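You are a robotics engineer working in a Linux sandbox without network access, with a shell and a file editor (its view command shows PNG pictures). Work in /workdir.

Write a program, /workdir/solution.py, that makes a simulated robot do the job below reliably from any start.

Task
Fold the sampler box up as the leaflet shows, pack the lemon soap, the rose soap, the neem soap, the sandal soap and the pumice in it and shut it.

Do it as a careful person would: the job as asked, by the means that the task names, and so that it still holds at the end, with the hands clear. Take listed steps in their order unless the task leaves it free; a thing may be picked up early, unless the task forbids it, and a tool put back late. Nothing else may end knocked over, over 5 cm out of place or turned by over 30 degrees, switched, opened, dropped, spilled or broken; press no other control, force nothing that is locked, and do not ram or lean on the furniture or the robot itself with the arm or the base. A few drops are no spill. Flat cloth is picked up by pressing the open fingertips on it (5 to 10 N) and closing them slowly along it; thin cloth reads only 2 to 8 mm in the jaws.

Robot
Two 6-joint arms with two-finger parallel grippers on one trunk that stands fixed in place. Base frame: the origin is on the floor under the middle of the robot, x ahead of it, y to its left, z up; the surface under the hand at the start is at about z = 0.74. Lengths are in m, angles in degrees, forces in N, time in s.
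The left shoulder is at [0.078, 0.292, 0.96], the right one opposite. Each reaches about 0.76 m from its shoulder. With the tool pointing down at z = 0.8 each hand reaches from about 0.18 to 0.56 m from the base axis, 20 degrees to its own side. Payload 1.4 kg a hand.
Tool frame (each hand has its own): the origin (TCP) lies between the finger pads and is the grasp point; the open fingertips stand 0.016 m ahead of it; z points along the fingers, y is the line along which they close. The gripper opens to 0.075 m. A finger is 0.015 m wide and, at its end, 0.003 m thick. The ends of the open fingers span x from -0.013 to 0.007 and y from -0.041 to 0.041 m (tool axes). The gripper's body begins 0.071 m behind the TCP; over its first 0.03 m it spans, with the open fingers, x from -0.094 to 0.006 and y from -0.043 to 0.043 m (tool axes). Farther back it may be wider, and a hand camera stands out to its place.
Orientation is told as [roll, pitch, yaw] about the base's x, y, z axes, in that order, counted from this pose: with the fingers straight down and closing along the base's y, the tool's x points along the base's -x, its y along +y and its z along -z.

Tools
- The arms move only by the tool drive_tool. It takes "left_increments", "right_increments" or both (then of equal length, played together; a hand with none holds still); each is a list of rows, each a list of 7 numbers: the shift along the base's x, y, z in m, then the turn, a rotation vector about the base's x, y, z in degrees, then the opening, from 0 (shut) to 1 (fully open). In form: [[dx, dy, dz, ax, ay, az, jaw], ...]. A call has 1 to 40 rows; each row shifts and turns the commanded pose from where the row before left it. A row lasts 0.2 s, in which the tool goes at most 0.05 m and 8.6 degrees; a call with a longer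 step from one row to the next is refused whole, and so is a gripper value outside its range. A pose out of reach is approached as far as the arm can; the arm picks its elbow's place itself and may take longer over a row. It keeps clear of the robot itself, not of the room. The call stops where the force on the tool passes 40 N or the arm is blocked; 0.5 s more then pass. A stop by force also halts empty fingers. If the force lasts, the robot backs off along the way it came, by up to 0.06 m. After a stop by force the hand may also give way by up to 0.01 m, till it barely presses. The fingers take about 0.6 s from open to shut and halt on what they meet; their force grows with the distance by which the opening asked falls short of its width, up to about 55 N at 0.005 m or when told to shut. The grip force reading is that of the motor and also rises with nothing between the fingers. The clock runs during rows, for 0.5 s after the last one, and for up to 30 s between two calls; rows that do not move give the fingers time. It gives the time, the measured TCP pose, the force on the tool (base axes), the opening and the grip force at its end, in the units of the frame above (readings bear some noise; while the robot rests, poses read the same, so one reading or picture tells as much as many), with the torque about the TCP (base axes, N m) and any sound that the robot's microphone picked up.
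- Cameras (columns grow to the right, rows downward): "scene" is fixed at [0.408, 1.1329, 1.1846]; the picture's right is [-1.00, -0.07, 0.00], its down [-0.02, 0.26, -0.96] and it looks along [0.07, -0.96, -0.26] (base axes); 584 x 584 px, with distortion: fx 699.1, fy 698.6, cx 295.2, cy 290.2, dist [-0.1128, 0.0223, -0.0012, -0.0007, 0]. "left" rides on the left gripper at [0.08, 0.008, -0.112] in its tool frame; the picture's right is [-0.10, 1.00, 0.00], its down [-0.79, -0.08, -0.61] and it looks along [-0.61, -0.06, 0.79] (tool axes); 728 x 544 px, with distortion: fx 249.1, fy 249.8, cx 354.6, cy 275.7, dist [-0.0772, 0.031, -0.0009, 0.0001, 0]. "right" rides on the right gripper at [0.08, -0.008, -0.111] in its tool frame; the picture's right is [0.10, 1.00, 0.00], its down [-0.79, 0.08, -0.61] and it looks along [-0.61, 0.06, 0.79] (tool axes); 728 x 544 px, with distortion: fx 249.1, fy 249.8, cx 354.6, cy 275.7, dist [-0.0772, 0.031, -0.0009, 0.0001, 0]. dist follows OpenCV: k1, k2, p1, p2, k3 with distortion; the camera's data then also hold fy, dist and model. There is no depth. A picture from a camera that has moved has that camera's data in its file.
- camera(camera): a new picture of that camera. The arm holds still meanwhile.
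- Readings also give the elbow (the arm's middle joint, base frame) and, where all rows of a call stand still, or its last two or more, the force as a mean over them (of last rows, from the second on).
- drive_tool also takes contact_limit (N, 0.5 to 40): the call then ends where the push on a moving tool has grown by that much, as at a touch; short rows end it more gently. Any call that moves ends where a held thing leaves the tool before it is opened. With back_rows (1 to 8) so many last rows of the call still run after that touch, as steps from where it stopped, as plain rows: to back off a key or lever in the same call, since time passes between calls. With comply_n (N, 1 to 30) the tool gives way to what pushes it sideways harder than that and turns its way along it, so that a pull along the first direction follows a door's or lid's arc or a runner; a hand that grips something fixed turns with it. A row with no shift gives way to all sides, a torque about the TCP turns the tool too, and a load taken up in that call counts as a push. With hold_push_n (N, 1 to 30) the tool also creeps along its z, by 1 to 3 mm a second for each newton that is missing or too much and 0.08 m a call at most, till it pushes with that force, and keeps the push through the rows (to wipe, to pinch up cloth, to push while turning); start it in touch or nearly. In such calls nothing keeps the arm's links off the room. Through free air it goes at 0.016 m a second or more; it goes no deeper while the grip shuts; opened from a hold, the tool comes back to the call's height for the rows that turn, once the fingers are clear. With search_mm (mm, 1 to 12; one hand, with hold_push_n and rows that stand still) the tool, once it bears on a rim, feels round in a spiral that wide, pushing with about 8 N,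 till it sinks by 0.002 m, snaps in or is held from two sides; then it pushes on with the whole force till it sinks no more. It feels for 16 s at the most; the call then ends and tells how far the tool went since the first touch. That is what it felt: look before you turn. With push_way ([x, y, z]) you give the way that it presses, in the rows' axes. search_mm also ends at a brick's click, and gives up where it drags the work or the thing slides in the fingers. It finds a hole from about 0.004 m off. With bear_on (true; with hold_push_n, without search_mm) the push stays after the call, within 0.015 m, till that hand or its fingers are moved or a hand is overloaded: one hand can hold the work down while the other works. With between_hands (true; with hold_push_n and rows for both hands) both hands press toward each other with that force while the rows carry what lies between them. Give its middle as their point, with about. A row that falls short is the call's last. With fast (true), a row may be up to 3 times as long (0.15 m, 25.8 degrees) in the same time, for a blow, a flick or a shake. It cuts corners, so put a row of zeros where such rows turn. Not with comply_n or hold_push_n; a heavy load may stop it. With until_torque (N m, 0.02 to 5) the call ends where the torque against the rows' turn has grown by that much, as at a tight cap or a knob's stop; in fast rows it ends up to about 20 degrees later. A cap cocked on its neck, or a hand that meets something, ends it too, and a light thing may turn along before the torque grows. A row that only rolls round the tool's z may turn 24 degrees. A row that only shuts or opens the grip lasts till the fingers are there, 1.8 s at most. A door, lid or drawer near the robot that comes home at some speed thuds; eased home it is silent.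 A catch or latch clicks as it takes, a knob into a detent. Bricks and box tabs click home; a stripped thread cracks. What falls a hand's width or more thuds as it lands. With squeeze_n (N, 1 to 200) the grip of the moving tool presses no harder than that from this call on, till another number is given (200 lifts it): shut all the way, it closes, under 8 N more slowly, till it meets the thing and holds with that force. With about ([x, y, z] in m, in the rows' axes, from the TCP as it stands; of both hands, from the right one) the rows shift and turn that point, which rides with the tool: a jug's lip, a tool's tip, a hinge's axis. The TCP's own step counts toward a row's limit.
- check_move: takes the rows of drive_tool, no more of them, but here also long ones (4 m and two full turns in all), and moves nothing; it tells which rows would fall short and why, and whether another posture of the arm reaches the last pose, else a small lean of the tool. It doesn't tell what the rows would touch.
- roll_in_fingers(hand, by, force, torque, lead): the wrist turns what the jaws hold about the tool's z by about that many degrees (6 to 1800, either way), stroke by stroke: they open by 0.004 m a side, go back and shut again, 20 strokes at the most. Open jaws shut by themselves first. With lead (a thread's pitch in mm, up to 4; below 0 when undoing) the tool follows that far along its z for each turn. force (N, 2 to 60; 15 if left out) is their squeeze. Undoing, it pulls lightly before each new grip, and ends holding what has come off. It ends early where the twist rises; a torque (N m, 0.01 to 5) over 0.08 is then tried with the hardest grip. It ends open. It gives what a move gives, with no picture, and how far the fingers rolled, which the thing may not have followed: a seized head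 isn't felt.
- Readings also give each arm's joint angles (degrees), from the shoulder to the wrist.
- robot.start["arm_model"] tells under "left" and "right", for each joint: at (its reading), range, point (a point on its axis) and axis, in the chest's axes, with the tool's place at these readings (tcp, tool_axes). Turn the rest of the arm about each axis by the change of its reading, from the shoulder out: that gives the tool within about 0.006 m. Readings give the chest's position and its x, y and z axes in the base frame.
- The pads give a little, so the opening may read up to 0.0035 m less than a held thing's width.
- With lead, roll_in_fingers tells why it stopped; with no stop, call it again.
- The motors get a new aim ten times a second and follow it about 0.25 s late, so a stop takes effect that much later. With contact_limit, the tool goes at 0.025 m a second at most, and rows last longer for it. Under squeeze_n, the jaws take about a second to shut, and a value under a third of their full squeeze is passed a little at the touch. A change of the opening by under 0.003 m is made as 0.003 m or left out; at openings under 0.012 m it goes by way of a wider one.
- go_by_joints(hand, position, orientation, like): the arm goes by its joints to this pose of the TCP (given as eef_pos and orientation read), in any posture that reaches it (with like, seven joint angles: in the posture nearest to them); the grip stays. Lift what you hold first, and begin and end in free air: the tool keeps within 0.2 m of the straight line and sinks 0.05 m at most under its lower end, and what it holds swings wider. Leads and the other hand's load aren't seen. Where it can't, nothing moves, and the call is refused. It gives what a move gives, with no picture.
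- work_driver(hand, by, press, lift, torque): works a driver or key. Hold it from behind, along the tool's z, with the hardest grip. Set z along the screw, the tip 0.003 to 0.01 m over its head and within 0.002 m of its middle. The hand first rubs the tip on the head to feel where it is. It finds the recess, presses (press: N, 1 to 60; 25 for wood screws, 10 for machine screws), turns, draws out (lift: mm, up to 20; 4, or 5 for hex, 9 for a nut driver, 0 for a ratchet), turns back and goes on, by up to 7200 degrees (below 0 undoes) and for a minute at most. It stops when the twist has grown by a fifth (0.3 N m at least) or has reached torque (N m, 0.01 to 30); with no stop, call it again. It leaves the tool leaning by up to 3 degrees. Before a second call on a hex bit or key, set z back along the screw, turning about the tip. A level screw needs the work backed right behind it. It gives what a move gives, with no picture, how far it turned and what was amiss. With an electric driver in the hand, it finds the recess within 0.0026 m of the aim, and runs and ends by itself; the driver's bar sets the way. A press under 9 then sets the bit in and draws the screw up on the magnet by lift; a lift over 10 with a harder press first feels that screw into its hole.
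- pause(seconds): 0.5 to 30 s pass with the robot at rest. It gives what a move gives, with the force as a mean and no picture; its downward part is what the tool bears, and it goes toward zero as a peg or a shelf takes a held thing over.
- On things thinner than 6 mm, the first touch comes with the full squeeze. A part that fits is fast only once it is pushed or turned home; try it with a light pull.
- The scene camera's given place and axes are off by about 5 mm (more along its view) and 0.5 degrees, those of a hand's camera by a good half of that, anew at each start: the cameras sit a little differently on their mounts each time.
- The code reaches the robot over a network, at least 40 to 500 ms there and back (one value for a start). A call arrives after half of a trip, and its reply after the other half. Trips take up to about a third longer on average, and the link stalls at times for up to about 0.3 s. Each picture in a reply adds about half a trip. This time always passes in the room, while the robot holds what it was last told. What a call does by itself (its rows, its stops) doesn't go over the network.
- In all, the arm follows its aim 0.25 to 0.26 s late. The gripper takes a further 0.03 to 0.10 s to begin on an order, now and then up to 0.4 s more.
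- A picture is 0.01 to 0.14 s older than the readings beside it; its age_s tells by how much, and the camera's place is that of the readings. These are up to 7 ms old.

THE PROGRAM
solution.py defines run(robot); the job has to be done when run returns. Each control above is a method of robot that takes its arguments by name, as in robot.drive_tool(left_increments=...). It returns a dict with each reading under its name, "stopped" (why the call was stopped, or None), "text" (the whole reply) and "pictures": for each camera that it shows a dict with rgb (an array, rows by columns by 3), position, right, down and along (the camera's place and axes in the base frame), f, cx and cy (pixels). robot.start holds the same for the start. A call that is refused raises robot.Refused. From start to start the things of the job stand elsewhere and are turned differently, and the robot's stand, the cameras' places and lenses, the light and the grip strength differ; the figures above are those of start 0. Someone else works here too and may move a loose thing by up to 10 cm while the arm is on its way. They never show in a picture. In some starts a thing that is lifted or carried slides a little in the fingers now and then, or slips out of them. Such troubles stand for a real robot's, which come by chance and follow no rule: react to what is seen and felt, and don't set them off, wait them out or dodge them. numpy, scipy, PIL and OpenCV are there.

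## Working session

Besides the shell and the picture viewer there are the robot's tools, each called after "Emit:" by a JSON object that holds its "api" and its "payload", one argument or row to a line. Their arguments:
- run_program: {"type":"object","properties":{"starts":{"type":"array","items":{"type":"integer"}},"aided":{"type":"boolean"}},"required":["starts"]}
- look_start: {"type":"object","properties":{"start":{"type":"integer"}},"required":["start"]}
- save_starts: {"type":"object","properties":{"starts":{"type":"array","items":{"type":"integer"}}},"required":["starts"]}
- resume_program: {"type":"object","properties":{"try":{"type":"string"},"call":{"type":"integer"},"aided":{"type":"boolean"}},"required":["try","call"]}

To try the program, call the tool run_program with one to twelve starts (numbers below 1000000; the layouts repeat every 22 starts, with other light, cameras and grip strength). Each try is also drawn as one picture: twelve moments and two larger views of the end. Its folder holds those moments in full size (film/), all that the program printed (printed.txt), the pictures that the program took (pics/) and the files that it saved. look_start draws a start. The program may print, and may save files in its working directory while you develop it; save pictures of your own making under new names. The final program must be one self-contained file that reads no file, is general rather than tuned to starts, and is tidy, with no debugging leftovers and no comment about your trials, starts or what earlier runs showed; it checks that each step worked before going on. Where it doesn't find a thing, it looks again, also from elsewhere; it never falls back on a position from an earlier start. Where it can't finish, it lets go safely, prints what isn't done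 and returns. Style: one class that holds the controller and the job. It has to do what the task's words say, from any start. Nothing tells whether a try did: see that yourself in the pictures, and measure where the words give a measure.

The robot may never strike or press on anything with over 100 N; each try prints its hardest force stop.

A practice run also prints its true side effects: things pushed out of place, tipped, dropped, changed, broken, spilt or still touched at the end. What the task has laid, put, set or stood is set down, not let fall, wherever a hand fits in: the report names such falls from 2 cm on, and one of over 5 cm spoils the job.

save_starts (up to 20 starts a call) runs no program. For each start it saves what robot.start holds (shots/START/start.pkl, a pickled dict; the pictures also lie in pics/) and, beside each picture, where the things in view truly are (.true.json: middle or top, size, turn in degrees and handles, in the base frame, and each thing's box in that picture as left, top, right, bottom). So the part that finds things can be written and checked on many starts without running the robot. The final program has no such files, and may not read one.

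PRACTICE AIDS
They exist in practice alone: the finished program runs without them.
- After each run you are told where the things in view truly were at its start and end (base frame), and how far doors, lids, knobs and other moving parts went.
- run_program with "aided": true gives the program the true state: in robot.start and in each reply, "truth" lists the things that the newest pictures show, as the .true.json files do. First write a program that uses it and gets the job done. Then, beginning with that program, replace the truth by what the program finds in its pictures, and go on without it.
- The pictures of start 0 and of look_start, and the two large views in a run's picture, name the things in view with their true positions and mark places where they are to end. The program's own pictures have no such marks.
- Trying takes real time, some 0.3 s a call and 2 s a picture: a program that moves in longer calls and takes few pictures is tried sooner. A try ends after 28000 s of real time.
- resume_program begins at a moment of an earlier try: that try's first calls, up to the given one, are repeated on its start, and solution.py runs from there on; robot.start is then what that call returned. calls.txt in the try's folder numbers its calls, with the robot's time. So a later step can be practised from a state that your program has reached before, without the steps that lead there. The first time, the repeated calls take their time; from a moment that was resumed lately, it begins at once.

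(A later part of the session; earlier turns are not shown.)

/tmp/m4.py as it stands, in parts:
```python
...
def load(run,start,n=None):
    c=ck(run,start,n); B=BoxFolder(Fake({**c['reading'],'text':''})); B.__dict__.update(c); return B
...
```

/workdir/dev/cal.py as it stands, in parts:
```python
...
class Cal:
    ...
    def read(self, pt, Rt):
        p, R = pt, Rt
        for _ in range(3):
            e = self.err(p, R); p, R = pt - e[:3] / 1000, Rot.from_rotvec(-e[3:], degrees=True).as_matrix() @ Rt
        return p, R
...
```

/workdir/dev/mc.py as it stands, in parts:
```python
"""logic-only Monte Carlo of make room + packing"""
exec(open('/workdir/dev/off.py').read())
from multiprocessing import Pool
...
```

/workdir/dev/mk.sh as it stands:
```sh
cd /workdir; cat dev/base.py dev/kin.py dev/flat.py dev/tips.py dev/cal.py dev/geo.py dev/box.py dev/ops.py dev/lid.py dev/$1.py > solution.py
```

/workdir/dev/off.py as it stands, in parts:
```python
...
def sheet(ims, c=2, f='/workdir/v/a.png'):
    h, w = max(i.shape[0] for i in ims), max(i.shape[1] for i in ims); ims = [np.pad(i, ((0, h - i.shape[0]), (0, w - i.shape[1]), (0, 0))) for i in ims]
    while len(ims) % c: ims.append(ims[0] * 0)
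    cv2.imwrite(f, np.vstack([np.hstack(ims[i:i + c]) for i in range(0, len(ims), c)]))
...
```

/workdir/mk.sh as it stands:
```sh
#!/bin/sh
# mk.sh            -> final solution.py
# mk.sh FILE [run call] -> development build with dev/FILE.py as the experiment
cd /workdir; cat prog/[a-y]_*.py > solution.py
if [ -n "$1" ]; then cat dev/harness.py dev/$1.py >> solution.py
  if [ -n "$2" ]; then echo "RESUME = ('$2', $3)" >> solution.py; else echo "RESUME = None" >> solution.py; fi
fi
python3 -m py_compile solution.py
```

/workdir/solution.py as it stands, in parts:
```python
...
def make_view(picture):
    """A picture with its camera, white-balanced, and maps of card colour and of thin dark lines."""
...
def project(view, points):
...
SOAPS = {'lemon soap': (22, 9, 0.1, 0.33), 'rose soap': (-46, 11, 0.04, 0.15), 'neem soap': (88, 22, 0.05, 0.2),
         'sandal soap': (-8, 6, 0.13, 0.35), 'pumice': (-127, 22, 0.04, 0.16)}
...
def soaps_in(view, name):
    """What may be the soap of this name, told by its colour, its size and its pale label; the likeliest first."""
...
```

```bash
cd /workdir && cat prog/f_tray.py prog/g_lid.py
```

```text
    # ------------------------------------------------------------ the tray

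    def hold_down(self, s, u, v, lean=30):
        """Presses the card to the table with a shut hand. Gives its goal as a function of the side force to bear."""
        way = Way(vec(max(u, self.near_edge + 12 - self.origin[0]), s * v, 2), sideways(s, lean), 0, vec(4, 0, 16))
        self.park(-s)
        self.approach(s, shifted(way, z=80))
        self.move({s: [shifted(way, z=18), shifted(way, z=2)]})
        spot = self.aim(s, way)

        def brace(force=0, down=20):
            return self.pushing(s, spot, (0, force, -down), way.point)

        self.move({s: [brace(-2 * s)]}, step=5)
        self.doubt(1.5, 1)
        return brace

    def unhold(self, s, brace):
        goal = brace(down=0)
        self.move({s: [goal]}, step=6)
        self.move({s: [goal._replace(p=goal.p - 95 * goal.R[:, 2])]})
        self.doubt(4, 3)

    def raise_side(self, s):
        """Pries a side wall up by its edge, folds it far over and lets it spring back to upright."""
        def at(v, z, lean=0, inward=0, up=0):
            return Way(vec(45, s * v, z), upright(s * lean), 0, vec(-2, -s * 2.5, 16), (0, -s * inward, up))

        def edge(a, lean, inward=0, up=0, below=0, r=49):
            c, n = cs(a)
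            return at(81.5 + r * c + 1.5 * n, 1.5 + r * n - 1.5 * c - below, lean, inward, up)

        def face(a, force=0):
            return edge(a, 20, force * cs(a)[1], force * cs(a)[0], r=38)

        def by_pad(way):
            return Way(way.place - 75 * EX, upright(s * 4), 75, vec(-2, s * 37.5, 16), way.push)

        self.place_blank()
        brace, start = self.hold_down(-s, -30, 28, 35), self.angle('side', s)
        self.approach(s, by_pad(at(140, 35)) if start < 7 else at(141, 35 + 49 * cs(start)[1]))
        self.expect(('side', s), 90, 32)
        for end in SIDES:
            self.expect(('ear', s, end), -15, 14)
        if start < 7:
            self.move({s: [by_pad(at(136, 20)), by_pad(at(136, 5))]})
            self.move({s: [by_pad(at(*row)) for row in ((134, -1), (130.5, -1, 0, 2, -7), (130.5, -1, 0, 13, -7))],
                       -s: [brace(), brace(), brace(9 * s)]}, step=3)
            self.move({s: [by_pad(edge(a, 0, 13)) for a in (4, 12, 20, 26, 32)]}, step=1.3)
            away = [by_pad(way) for way in (edge(30, 0, 2), at(130, 20), at(139, 18), at(141, 35))]
            self.move({s: away + [at(141, 35, 10)], -s: [brace()]}, step=8)
        self.move({s: [at(138, 1.5 + 30 * cs(max(0, start - 8))[1], 10)]}, step=10)
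        if start < 40:
            self.move({s: [edge(max(7, start), 10, 3, 0, 5)], -s: [brace()]}, step=4)
            path = [edge(a, 10, 8, 1, 5) for a in (10, 20, 30, 40) if a > start]
            self.move({s: path, -s: [brace(6 * s)]}, step=2.5)
            if s * (path[-1].place - self.tip(s, path[-1].point))[1] > 14:
                self.expect(('side', s), 5, 8)
                raise RuntimeError('the finger slid off the edge')
        over = [(50, 10, 6, 0, 5), (60, 10, 5, 0, 6), (75, 10, 4, 0, 8), (85, 15, 4, 0, 11)]
        over = [edge(*row) for row in over if row[0] > start - 12] + [face(a, 4) for a in (100, 112, 124, 136)]
        self.move({s: over, -s: [brace(3 * s)]}, step=6)
        self.move({s: [face(a, 8) for a in (144, 152, 161)]}, step=3)
        self.pause(8)
        self.move({s: [face(a) for a in (140, 120, 100, 80, 60)] + [at(115, 75, 10)]}, step=15)
        self.unhold(-s, brace)
        self.inspect(s)

    def fold_ear(self, s, end):
        """Sweeps an ear round with one finger, then folds it far over between the fingers and lets it spring back."""
        def sweep(a):
            c, n = cs(a)
            along, outward = vec(end * c, -s * n, 0), vec(end * n, s * c, 0)
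            low = np.clip((75 - a) / 45, 0, 1) * (end > 0)
            radius, jaw, force = (38 + 7 * low, 1.8 * a - 80, 2.5) if end > 0 else (33, 0.75 * a + 11, 4.3)
            R, jaw = upright(s * 25 * low, pitch * np.clip(a / 75, 0, 1)), np.clip(jaw, 0, min(58, 132 - 0.7 * a))
            finger = finger_points(jaw, [-s]) @ R.T
            height = 33 - 19 * low - finger[0, 2]
            touch = foremost(finger[finger[:, 2] + height < 50], -outward)
            place = vec(end * 61, s * 81.5, 0) + radius * along + 1.5 * outward - touch
            return Way(vec(*place[:2], height), R, jaw, TIP, -force * np.clip(0.4 + a / 137, 0, 1) * outward)

        def fork(deep, jaw, force=0):
            place = vec(end * (corner - deep), s * (wall - jaw / 2), 33)
            return Way(place, upright(0, pitch), jaw, TIP, (-end * force, 0, 0))

        corner, wall, pitch = (74, 79.5, -13) if end < 0 else (66, 82, 0)
        self.place_blank()
        brace, start = self.hold_down(-s, *((140, 60) if end < 0 else (-95, 45))), self.angle('ear', s, end)
        path = [sweep(a) for a in range(-60, 121, 15) if a > min(start, 95) - 30]
        self.approach(s, shifted(path[0], 0, s * 10, 72 - path[0].place[2]))
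        self.expect(('ear', s, end), 90, 45)
        self.expect(('side', s), 90, 5)
        self.move({s: [shifted(path[0])]})
        self.move({s: path}, step=5)
        self.move({s: [fork(26, 33.6, 3), fork(30, 28.7, 3)]}, step=5)
        deep = corner - end * self.tip(s, TIP)[0]
        self.move({s: [fork(30, 4 + 0.53 * np.clip(deep, 20, 42), 3)]}, step=5)
        self.pause(6)
        self.move({s: [fork(28, 28), fork(20, 38), fork(14, 50)]}, step=12)
        self.rise(s, 45)
        self.unhold(-s, brace)
        self.inspect(s)

    def grip_side(self, s, stage, u, pitch):
        """Takes the box by a side wall to its place for a stage. Gives the hand's way for tipping it forward."""
        way = Way(vec(u, s * 81.5, 23), upright(0, pitch), 34)
        self.park(-s)
        self.approach(s, shifted(way, z=62))
        self.move({s: [way]})
        self.pinch(s, way)
        self.state[:2], self.state[5] = (self.stage_x(stage, self.work_y), self.work_y), 0
        self.doubt(2, 1)
        self.reframe()
        self.move({s: [way._replace(jaw=0)]}, step=12, swing=4)
        return lambda a, down: on((FRONT_EDGE - Ry(-a) @ FRONT_EDGE, Ry(-a)), way)._replace(jaw=0, push=-down * EZ)

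    def pinch(self, s, way):
        self.move({s: [way._replace(jaw=0)]}, squeeze_n=200)
        if not 1.2 < self.width(s) < 6:
            raise RuntimeError('the fingers missed the card')

    def unpinch(self, s, jaw=32):
        """Opens the fingers where they are and draws them back."""
        goal = Goal(*self.read_pose(s), jaw)
        self.move({s: [goal, goal, goal._replace(p=goal.p - 55 * goal.R[:, 2])]}, squeeze_n=200)

    def crease_front(self):
        """Tips the tray over the front crease, so that the front wall comes back with it and stands off the table."""
        s = -self.far
        tipping = self.grip_side(s, 'front', 0, 17)
        self.expect('front', 24, 12)
        self.move({s: [tipping(a, 5) for a in range(5, 46, 5)]}, step=8)
        self.pause(4)
        self.move({s: [tipping(a, 3) for a in range(40, -1, -5)] + [tipping(0, 10)]}, step=8)
        self.unpinch(s)
        self.doubt(8, 3, 1.5)
        self.inspect(-s)

    def roll_front(self, s):
        """Raises the front wall and rolls its top and the inner wall over the ears, in between the fingers."""
        def outside(a, b, c, r):
            ways = [vec(-cs(t)[0], 0, cs(t)[1]) for t in (a, a + b, a + b + c, a + b + c - 90)]
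            return vec(-64.5, s * 42, 1.5) + vec(49.1, 6.6, r, 1.5) @ ways, -ways[3]

        def finger(place, jaw=0, push=None, pitch=0):
            return Way(place, sideways(s, 23, pitch), abs(jaw), vec(3, s * jaw / 2, 16), push)

        def lifting(a, force=2.5):
            place, inward = outside(a, 0, 0, 45.8)
            place = np.maximum(place - (4.7, 0, 13), (-999, -999, 2))
            return finger(place, 0, force * inward, -np.clip((a - 30) / 2, 0, 10))

        def backing(a, jaw=74):
            place, inward = outside(a, 0, 0, np.interp(a, (50, 90), (-22, -16)))
            return finger(place, -jaw, 4 * inward, -28)

        def rolling(b, c, pitch, jaw=None, force=4, a=90):
            place, inward = outside(a, max(b, 0.75 * bend), max(c, 0.25 * bend), 33)
            place = place - 2.5 * EX * (b + c < 85)
            return finger(place, (place[0] + 67.5) / cs(pitch)[0] if jaw is None else jaw, force * inward, pitch)

        front, bend = min(self.angle('front'), 55), min(100, self.angle('top') + self.angle('inner'))
        angles, curled = (front - 7, *np.linspace(front, 60, 4), 70, 80), bend > 62
        if curled:
            path = [backing(a) for a in (front - 22, *angles, 90)] + [backing(90, 44)]
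        else:
            path = [lifting(a) if bend < 20 else rolling(0, 5, -20, 0, 2, a) for a in angles]
            path.append(rolling(0, 0, -20, 0, 3))
        self.approach(s, backed(path[0], 75) if curled else shifted(path[0], -4, 0, 110 - path[0].place[2]))
        for fold, angle, sigma in (('front', 55, 20), ('top', 45, 20), ('inner', 35, 28)):
            self.expect(fold, angle, sigma)
        self.move({s: [shifted(path[0])]})
        self.move({s: path[1:]}, step=6)
        rows = (15, 5, -24, 0), (28, 9, -28, 30), (40, 12, -28, 62), (55, 17, -28, 62), (65, 20, -28), (80, 25, -22)
        self.move({s: [rolling(*row) for row in rows[5 * curled:]]}, step=4, swing=4)
        self.move({s: [rolling(85, 40, -12, None, 5), rolling(85, 55, 0, None, 0)]}, step=4, swing=4)

    def lock_front(self):
        """One hand pinches the inner wall to the front wall, and the other presses it down till its tabs click home."""
        def jaws(u, z, jaw, down=0):
            return Way(vec(u, s * 42, z), sideways(s, 23), jaw, vec(3, 0, 16), (0, 0, -down))

        s = self.far
        top = Way(vec(-60, -s * 58, 53), upright(-s * 29, 5), 0, vec(-2, -s * 2.5, 16))
        tipping = self.grip_side(-s, 'front', 11, 12)
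        self.move({-s: [tipping(0, 15)]}, step=8)
        self.doubt(2, 1)
        self.roll_front(s)
        self.move({s: [jaws(-54, 20, 31), jaws(-54, 11, 31)]}, step=6)
        self.clicks = 0
        for squeeze in (15, 30, 200):
            self.move({s: [jaws(-58, 11, 0)]}, squeeze_n=squeeze)
        # Tabs that stick on the base are freed by a lift.
        for lift in (2, 6, 10):
            if self.width(s) > 12.5:
                self.move({s: [jaws(-58, 14, 0, -lift)]}, step=2)
        if not 6.5 < self.width(s) < 12.5:
            raise RuntimeError('the inner wall has not come down')
        self.move({s: [jaws(-60, 10, 0, 8)]}, step=2)
        for fold, angle, sigma in (('front', 90, 1), ('top', 72, 4), ('inner', 108, 4)):
            self.expect(fold, angle, sigma)
        self.unpinch(-s)
        self.doubt(2, 1)
        self.approach(-s, backed(top, 60))
        self.move({-s: [backed(top, 20), shifted(top, z=6)]}, step=15)
        pushes = (10, 0, 200), (18, 0, 8), (18, 12.5, 200), (27, 0, 8), (27, 12.5, 200), (10, 0, 15)
        for force, jaw, squeeze in pushes:
            if self.clicks < 2:
                self.move({-s: [top._replace(push=-force * EZ)]}, step=2)
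                self.move({s: [jaws(-60, 10, jaw, 5)]}, squeeze_n=squeeze)
        self.locked = self.clicks > 0
        for fold, home in (('front', 90), ('top', 81), ('inner', 99)):
            self.expect(fold, *((home, 1.5) if self.locked else (60, 18)))
        for fold in [fold for fold in FOLDS if self.locked and fold[0] in ('side', 'ear')]:
            self.expect(fold, 90, 1.5)
        self.move({-s: [top, backed(top, 80)], s: [jaws(-60, 10, 0)]}, squeeze_n=200)
        self.move({s: [jaws(-60, 10, 30), jaws(-60, 10, 30), jaws(-60, 90, 30)]})
        self.doubt(5, 2)
        self.inspect(s)
    # ------------------------------------------------------------ the lid

    def lid(self):
        """The lid's crease and axes, in the box's axes, as they are estimated."""
        k = FOLDS.index('lid')
        R, origin = [a[k] for a in panel_frames(self.state)]
        return self.axes.T @ (origin + R @ PANELS[k].crease - self.origin), self.axes.T @ R

    def wing_in(self, s):
        return self.folded(('wing', s), 88)

    def lid_down(self, least):
        return self.sure('back') and self.folded('lid', least - self.angle('back'))

    def expect_lid(self, back, lid, sigma, tipped=0):
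        """The tray and the lid have been put this way."""
        self.state[:3] = self.origin + self.axes @ (FRONT_EDGE - Ry(-tipped) @ FRONT_EDGE)
        self.doubt(4, 2, 1.5)
        self.state[2], self.state[4] = (FRONT_EDGE - Ry(-tipped) @ FRONT_EDGE)[2], -tipped
        self.expect('back', back, sigma)
        self.expect('lid', lid, sigma)

    def take_lid(self, s):
        """Tips the tray so that this hand can pinch the lid, and stands the lid upright."""
        back, lid = self.angle('back'), self.angle('lid')
        by_flap, tipped = self.angle('wing', s) > 15, np.clip(90 - back - lid, 0, 45)
        tipping = self.grip_side(-s, 'lid', 0, 17)
        self.move({-s: [tipping(a, 3) for a in np.linspace(0, tipped, 5)]})
        self.expect_lid(back, lid, 3, tipped)

        def grip(frame, jaw=0, out=0, **more):
            if by_flap:
                return flap_grip(s, frame, self.angle('flap'), jaw, out)
            return wing_grip(s, frame, 0, jaw, out - 32, 52, 55, **more)

        self.approach(s, grip(self.lid(), 60, 85, upright_by=20, under=10))
        self.move({s: [grip(self.lid(), 60, upright_by=20, under=10)]})
        back, lid, tipped = self.angle('back'), self.angle('lid'), -self.state[4]
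        self.expect('back', 50, 20)
        self.expect('lid', 20, 10)
        pinched, raised = max(back, 20 - lid), max(back, 48 - lid)
        if pinched > back:
            self.move({s: [grip(lid_frame((back + pinched) / 2, lid, tipped), 25, upright_by=10)]})
        self.pinch(s, grip(lid_frame(pinched, lid, tipped)))
        self.move({s: [grip(lid_frame(b, lid, tipped)) for b in np.linspace(pinched, raised, 4)]}, step=12)
        self.unpinch(-s)
        self.travel(-s, Way(vec(-20, -s * 200, 150), sideways(-s, 45, -10), 45))
        # While the back wall leans over the tray, its own crease bends rather than the lid's.
        creasing = (min(90, 114 - tipped), 10, tipped), (90, 10, min(24, tipped)), (90, 10, 0), (90, 32, 0)
        path = [(raised, lid, tipped), *([(62, 28, 0)] if by_flap else creasing)]
        self.move({s: [grip(lid_frame(*row)) for leg in zip(path, path[1:]) for row in np.linspace(*leg, 4)[1:]]})
        if not by_flap:
            self.pause(3)
            self.move({s: [grip(lid_frame(80, 32)), grip(lid_frame(62, 28))]}, step=15)
        self.expect_lid(59, 30, 3)

    def fold_wing(self, s):
        """Turns a wing in between the fingers, then presses it flat to the lid and lets it spring back to upright."""
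        start = self.angle('wing', s)
        if start < 45:
            self.approach(s, wing_grip(s, self.lid(), start, 45, 60))
            frame = self.lid()
            self.expect(('wing', s), 60, 25)
            self.move({s: [wing_grip(s, frame, start, 45)]})
            self.pinch(s, wing_grip(s, frame, start))
            self.move({s: [wing_grip(s, frame, a) for a in np.linspace(start, 105, 9)]})
            self.pause(3)
            self.move({s: [wing_grip(s, frame, 85), wing_grip(s, frame, 62)]}, swing=4)
            self.move({s: [wing_grip(s, frame, *row) for row in ((62, 30), (62, 30), (62, 30, 45), (30, 30, 70))]})
            self.expect_lid(self.angle('back'), self.angle('lid'), 3)

        def finger(v, n, jaw, force=(0, 0)):
            R = Ry(90) @ sideways(s, 60)
            return on(frame, Way(vec(62, s * v, n), R, jaw, vec(-5, np.sign(R[2, 1]) * jaw / 2, 16),
                                 vec(0, s * force[0], force[1])))

        def face(a, jaw=55, force=0, over=0):
            c, n = cs(a)
            return finger(77 + 28 * c + 1.5 * n, 28 * n + (over - 1.5) * c, jaw, (-force * n, force * c))

        frame = self.lid()
        self.approach(s, finger(135, 22, 55))
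        frame = self.lid()
        self.expect(('wing', s), 101, 20)
        self.move({s: [finger(99, 22, 55)]})
        self.move({s: [face(62, 55, 2, 6), face(75, 55, 2, 8), face(90, 55, 2), face(105, 55, 3), face(120, 50, 3),
                       finger(55, 22, 42, (-3, 0)), finger(49, 19, 35, (-2, 0))]}, step=6)
        self.move({s: [finger(49, 13, 21), finger(49, 4, 0)]}, step=4, squeeze_n=200)
        self.pause(4)
        pressed = 4 < self.width(s) < 11
        self.move({s: [finger(52, 11, 16), finger(57, 17, 31), face(125, 45)]}, step=4)
        self.move({s: [face(a, 50) for a in (115, 105, 95, 85)]}, step=3)
        self.move({s: [finger(100, 28, 55), finger(140, 28, 55)]})
        self.expect(('wing', s), *((101, 3) if pressed else (60, 20)))
        self.expect_lid(self.angle('back'), self.angle('lid'), 3)
        self.look(s)

    def hand_over(self, s):
        """This hand takes the lid by its flap, and the other lets go."""
        self.approach(s, flap_grip(s, self.lid(), 0, 40, 65))
        frame = self.lid()
        self.move({s: [flap_grip(s, frame, 0, 40)]})
        self.pinch(s, flap_grip(s, frame))
        self.move({-s: [wing_grip(-s, frame, 0, jaw, out, 52, 55) for jaw, out in ((30, -32), (30, -32), (30, 55))]})
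        self.expect_lid(self.angle('back'), self.angle('lid'), 3)

    def fold_flap(self, s):
        """Turns the flap in between the fingers while the other hand backs the lid, and lets the lid lean back."""
        def frame(t):
            return lid_frame(back + (38 - back) * t, lid + (22 - lid) * t)

        def backing(t, force=0, up=34, v=55, off=1.5):
            R = Ry(90) @ sideways(-s, 57)
            return on(frame(t), Way(vec(up, -s * v, -off), R, 55, vec(-5, -np.sign(R[2, 1]) * 27.5, 16), force * EZ))

        back, lid, start = self.angle('back'), self.angle('lid'), self.angle('flap')
        self.travel(-s, backing(0, 0, 45, 135, 8))
        self.move({-s: [backing(0, 0, 40, 110, 8), backing(0, off=8)]})
        self.expect('flap', 57, 20)
        steps = np.linspace(0, 1, 9)[1:]
        self.move({s: [flap_grip(s, frame(t), start + (104 - start) * t) for t in steps],
                   -s: [backing(t, 1.2) for t in steps]})
        self.pause(3)
        self.move({s: [flap_grip(s, frame(1), 85), flap_grip(s, frame(1), 64)], -s: [backing(1)]}, swing=4)
        self.move({s: [flap_grip(s, frame(1), 64, 30, out) for out in (0, 0, 60)]})
        self.move({-s: [backing(1, off=8), backing(1, 0, 55, 135, 8)]})
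        self.expect_lid(38, 20, 6)

    def fold_lid(self):
        """Stands the back wall up, then folds the wings and the flap in; one hand holds the lid all the while."""
        near, far = -self.far, self.far
        if self.wing_in(near):
            self.take_lid(near)
        else:
            self.take_lid(far)
            self.repeat(lambda: self.wing_in(near), lambda: self.fold_wing(near))
            self.hand_over(near)
        self.repeat(lambda: self.wing_in(far), lambda: self.fold_wing(far))
        self.fold_flap(near)
        for s in SIDES:
            self.expect(('wing', s), 100, 7)
        self.inspect(far)

    def shut_lid(self):
        """One hand brings the lid over by its flap and steers that inside; the other holds the lid, then the box."""
        s, tips = self.far, finger_points(0, length=0)

        def pushing(R, place, normal, force, off):
            lead = foremost(tips @ R.T, normal) * (1, 0, 1)
            return Way(place - (1.5 + off) * normal - lead, R, 0, TIP, force * normal)

        def on_flap(back, lid, flap, force=0, off=0):
            crease, L = lid_frame(back, lid)
            F, r = L @ Ry(-flap), np.interp(back + lid, (60, 110), (27, 17))
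            return pushing(sideways(s, 45, -12), crease + L @ (119.2, s * 12, 0) + r * F[:, 0], F[:, 2], force, off)

        def on_lid(back, lid, force=0, off=0):
            crease, L = lid_frame(back, lid)
            return pushing(sideways(-s, 58, -3), crease + L @ (92, -s * 50, 0), L[:, 2], force, off)

        def fork(lid, flap, inward=0, down=0, up=0, front=None):
            crease, L = lid_frame(89, lid)
            rear = crease + L @ (78, 0, -1.5)
            front = crease + L @ (119.2 * EX + Ry(-flap) @ (27, 0, -1.5)) if front is None else vec(front, 0, 55)
            span = rear - front
            R = sideways(s, 45, -math.degrees(math.atan2(span[2], span[0])))
            return Way((front + rear) / 2 + (0, s * 25, up), R, min(75, np.linalg.norm(span)), vec(4, 0, 16),
                       (inward, 0, -down))

        def stop(u, z=38, force=0):
            return Way(vec(u, s * 15, z), sideways(-s, 42, 18), 0, TIP, (-force, 0, 0))

        def angles():
            return vec(self.angle('back'), self.angle('lid'), self.angle('flap'))

        self.park(-s)
        self.approach(s, shifted(on_flap(*angles(), off=12), 0, s * 100, 20))
        end = np.maximum(angles() + (0, 0, 8), (74, 42, 0))
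        self.move({s: [on_flap(*angles(), off=10)]})
        rows = np.linspace(angles(), end, 9)
        self.move({s: [on_flap(*row, min(1, 0.35 * i)) for i, row in enumerate(rows)]}, step=12)
        self.expect_lid(*end[:2], 10)
        self.expect('flap', end[2], 4)
        self.approach(-s, shifted(on_lid(*end[:2], off=12), 20, -s * 100, 0))
        back, lid, flap = angles()
        if back + lid < 100:
            raise RuntimeError('the lid has slipped from the finger')
        # A stiff lid crease is bent from above, by the flap: a push on the lid would slide the box.
        if back - lid > 50:
            self.servo({s: [on_flap(*row, flap, 1.5) for row in np.linspace((back, lid), (89, 55), 6)[1:]]}, step=8)
            back, lid = 89, 55
        taken = min(back + 3, 89), lid + 4
        self.move({-s: [on_lid(back, lid, off=30), on_lid(back, lid, off=12), on_lid(back, lid, 0.3)]}, step=20)
        self.move({-s: [on_lid(*taken, 1)], s: [on_flap(back, lid, flap, off=14)]}, step=5)
        self.servo({-s: [on_lid(*row, 1.2) for row in np.linspace(taken, (89, 61), 4)]}, step=8)
        self.expect_lid(88, 60, 10)
        self.expect('flap', end[2] - 8, 4)
        self.approach(s, fork(63, 56, up=35))
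        if angles()[:2].sum() < 135:
            raise RuntimeError('the lid has slipped from the finger')
        self.move({s: [fork(63, 56, up=8)]})
        self.move({s: [fork(63, 56, -0.5, 1)]}, step=4)
        self.move({-s: [on_lid(89, 61, off=12), stop(100, 85), stop(88)]})
        self.move({-s: [stop(72, force=0.5)]}, step=6)
        self.expect('lid', 88, 18)
        self.expect('back', 88, 10)
        self.expect('flap', 85, 15)
        self.servo({s: [fork(63, 68, 0.2, 1), fork(64, 80, 1, 1), fork(64, 96, 2, 1), fork(65, 112, 3.2, 1)],
                    -s: [stop(71, force=force) for force in (0.8, 1.4, 2.3, 3.3)]}, step=4)
        self.move({s: [fork(69, 112, 3.2, 1.5), fork(73, 110, 3.2, 1.5), fork(78, 0, 3.2, 3, front=-52)],
                   -s: [stop(71, force=3.3)]}, step=3)
        self.move({s: [fork(80, 0, 1.5, 3.5, front=-58), fork(82, 0, 0, 3.5, front=-63)],
                   -s: [stop(71, force=1.5)]}, step=1.5)
        self.move({s: [fork(86, 0, 0, 3, front=-69), fork(90, 0, 0, 4, front=-73)]}, step=3)
        self.pause(4)
        self.move({-s: [stop(74), stop(90)]}, step=5)
        self.move({s: [fork(90, 0, front=-74), fork(90, 0, up=15, front=-74)]}, step=3)
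        self.rise(s, 70)
        self.rise(-s, 90)
        self.doubt(5, 3)
        self.inspect(s)
```

```bash
cd /workdir && sh mk.sh && awk 'length>120' solution.py | wc -l && cp solution.py dev/final_v2.py && md5sum solution.py && ls runs/108_start110/pics | tail -5 && ls runs/108_start110/film && cat > dev/ends.py <<'EOF'
"""per try: the last hand picture in which all five are packed (best guess: the one showing most soaps inside) and the last picture"""
exec(open('/workdir/dev/off.py').read())
ims=[]
for d in sorted(glob.glob(f'/workdir/runs/{int(sys.argv[1]):03d}_start*')):
    if len(sys.argv)>2 and d.split('start')[1] not in sys.argv[2:]: continue
    fs=sorted(f for f in glob.glob(d+'/pics/*.png') if 'scene' not in f); best=None
    for f in fs[-14:]:
        j=json.load(open(f[:-4]+'.json')); rgb=cv2.imread(f)[...,::-1]; v=make_view({**j,'rgb':np.ascontiguousarray(rgb)})
        got=[s for n in SOAPS for s in soaps_in(v,n)[:1] if s.match>0.5]
        if got:
            m=np.median([s.place for s in got],0); got=[s for s in got if np.linalg.norm(s.place-m)<90]; sc=sum(s.match for s in got)
            if best is None or sc>best[0]: best=(sc,f,project(v,m[None])[0][0])
    x,y=np.clip(best[2],(150,120),(578,424)).astype(int); a=cv2.imread(best[1])[y-120:y+120,x-150:x+150].copy()
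    b=cv2.resize(cv2.imread(fs[-1]),(321,240),interpolation=cv2.INTER_AREA); im=np.hstack([a,b])
    cv2.putText(im,d.split('_')[-1],(4,16),0,0.55,(0,255,255),2); ims.append(im)
sheet(ims,2)
EOF
python3 dev/ends.py 108
```

```text
0
4877b11cb7328cd897324dd32eb48e84  solution.py
451_right.png
459_left.json
459_left.png
477_left.json
477_left.png
00_0s.png
01_26s.png
02_60s.png
03_98s.png
04_145s.png
05_217s.png
06_307s.png
07_431s.png
08_600s.png
09_704s.png
10_801s.png
11_914s.png
```

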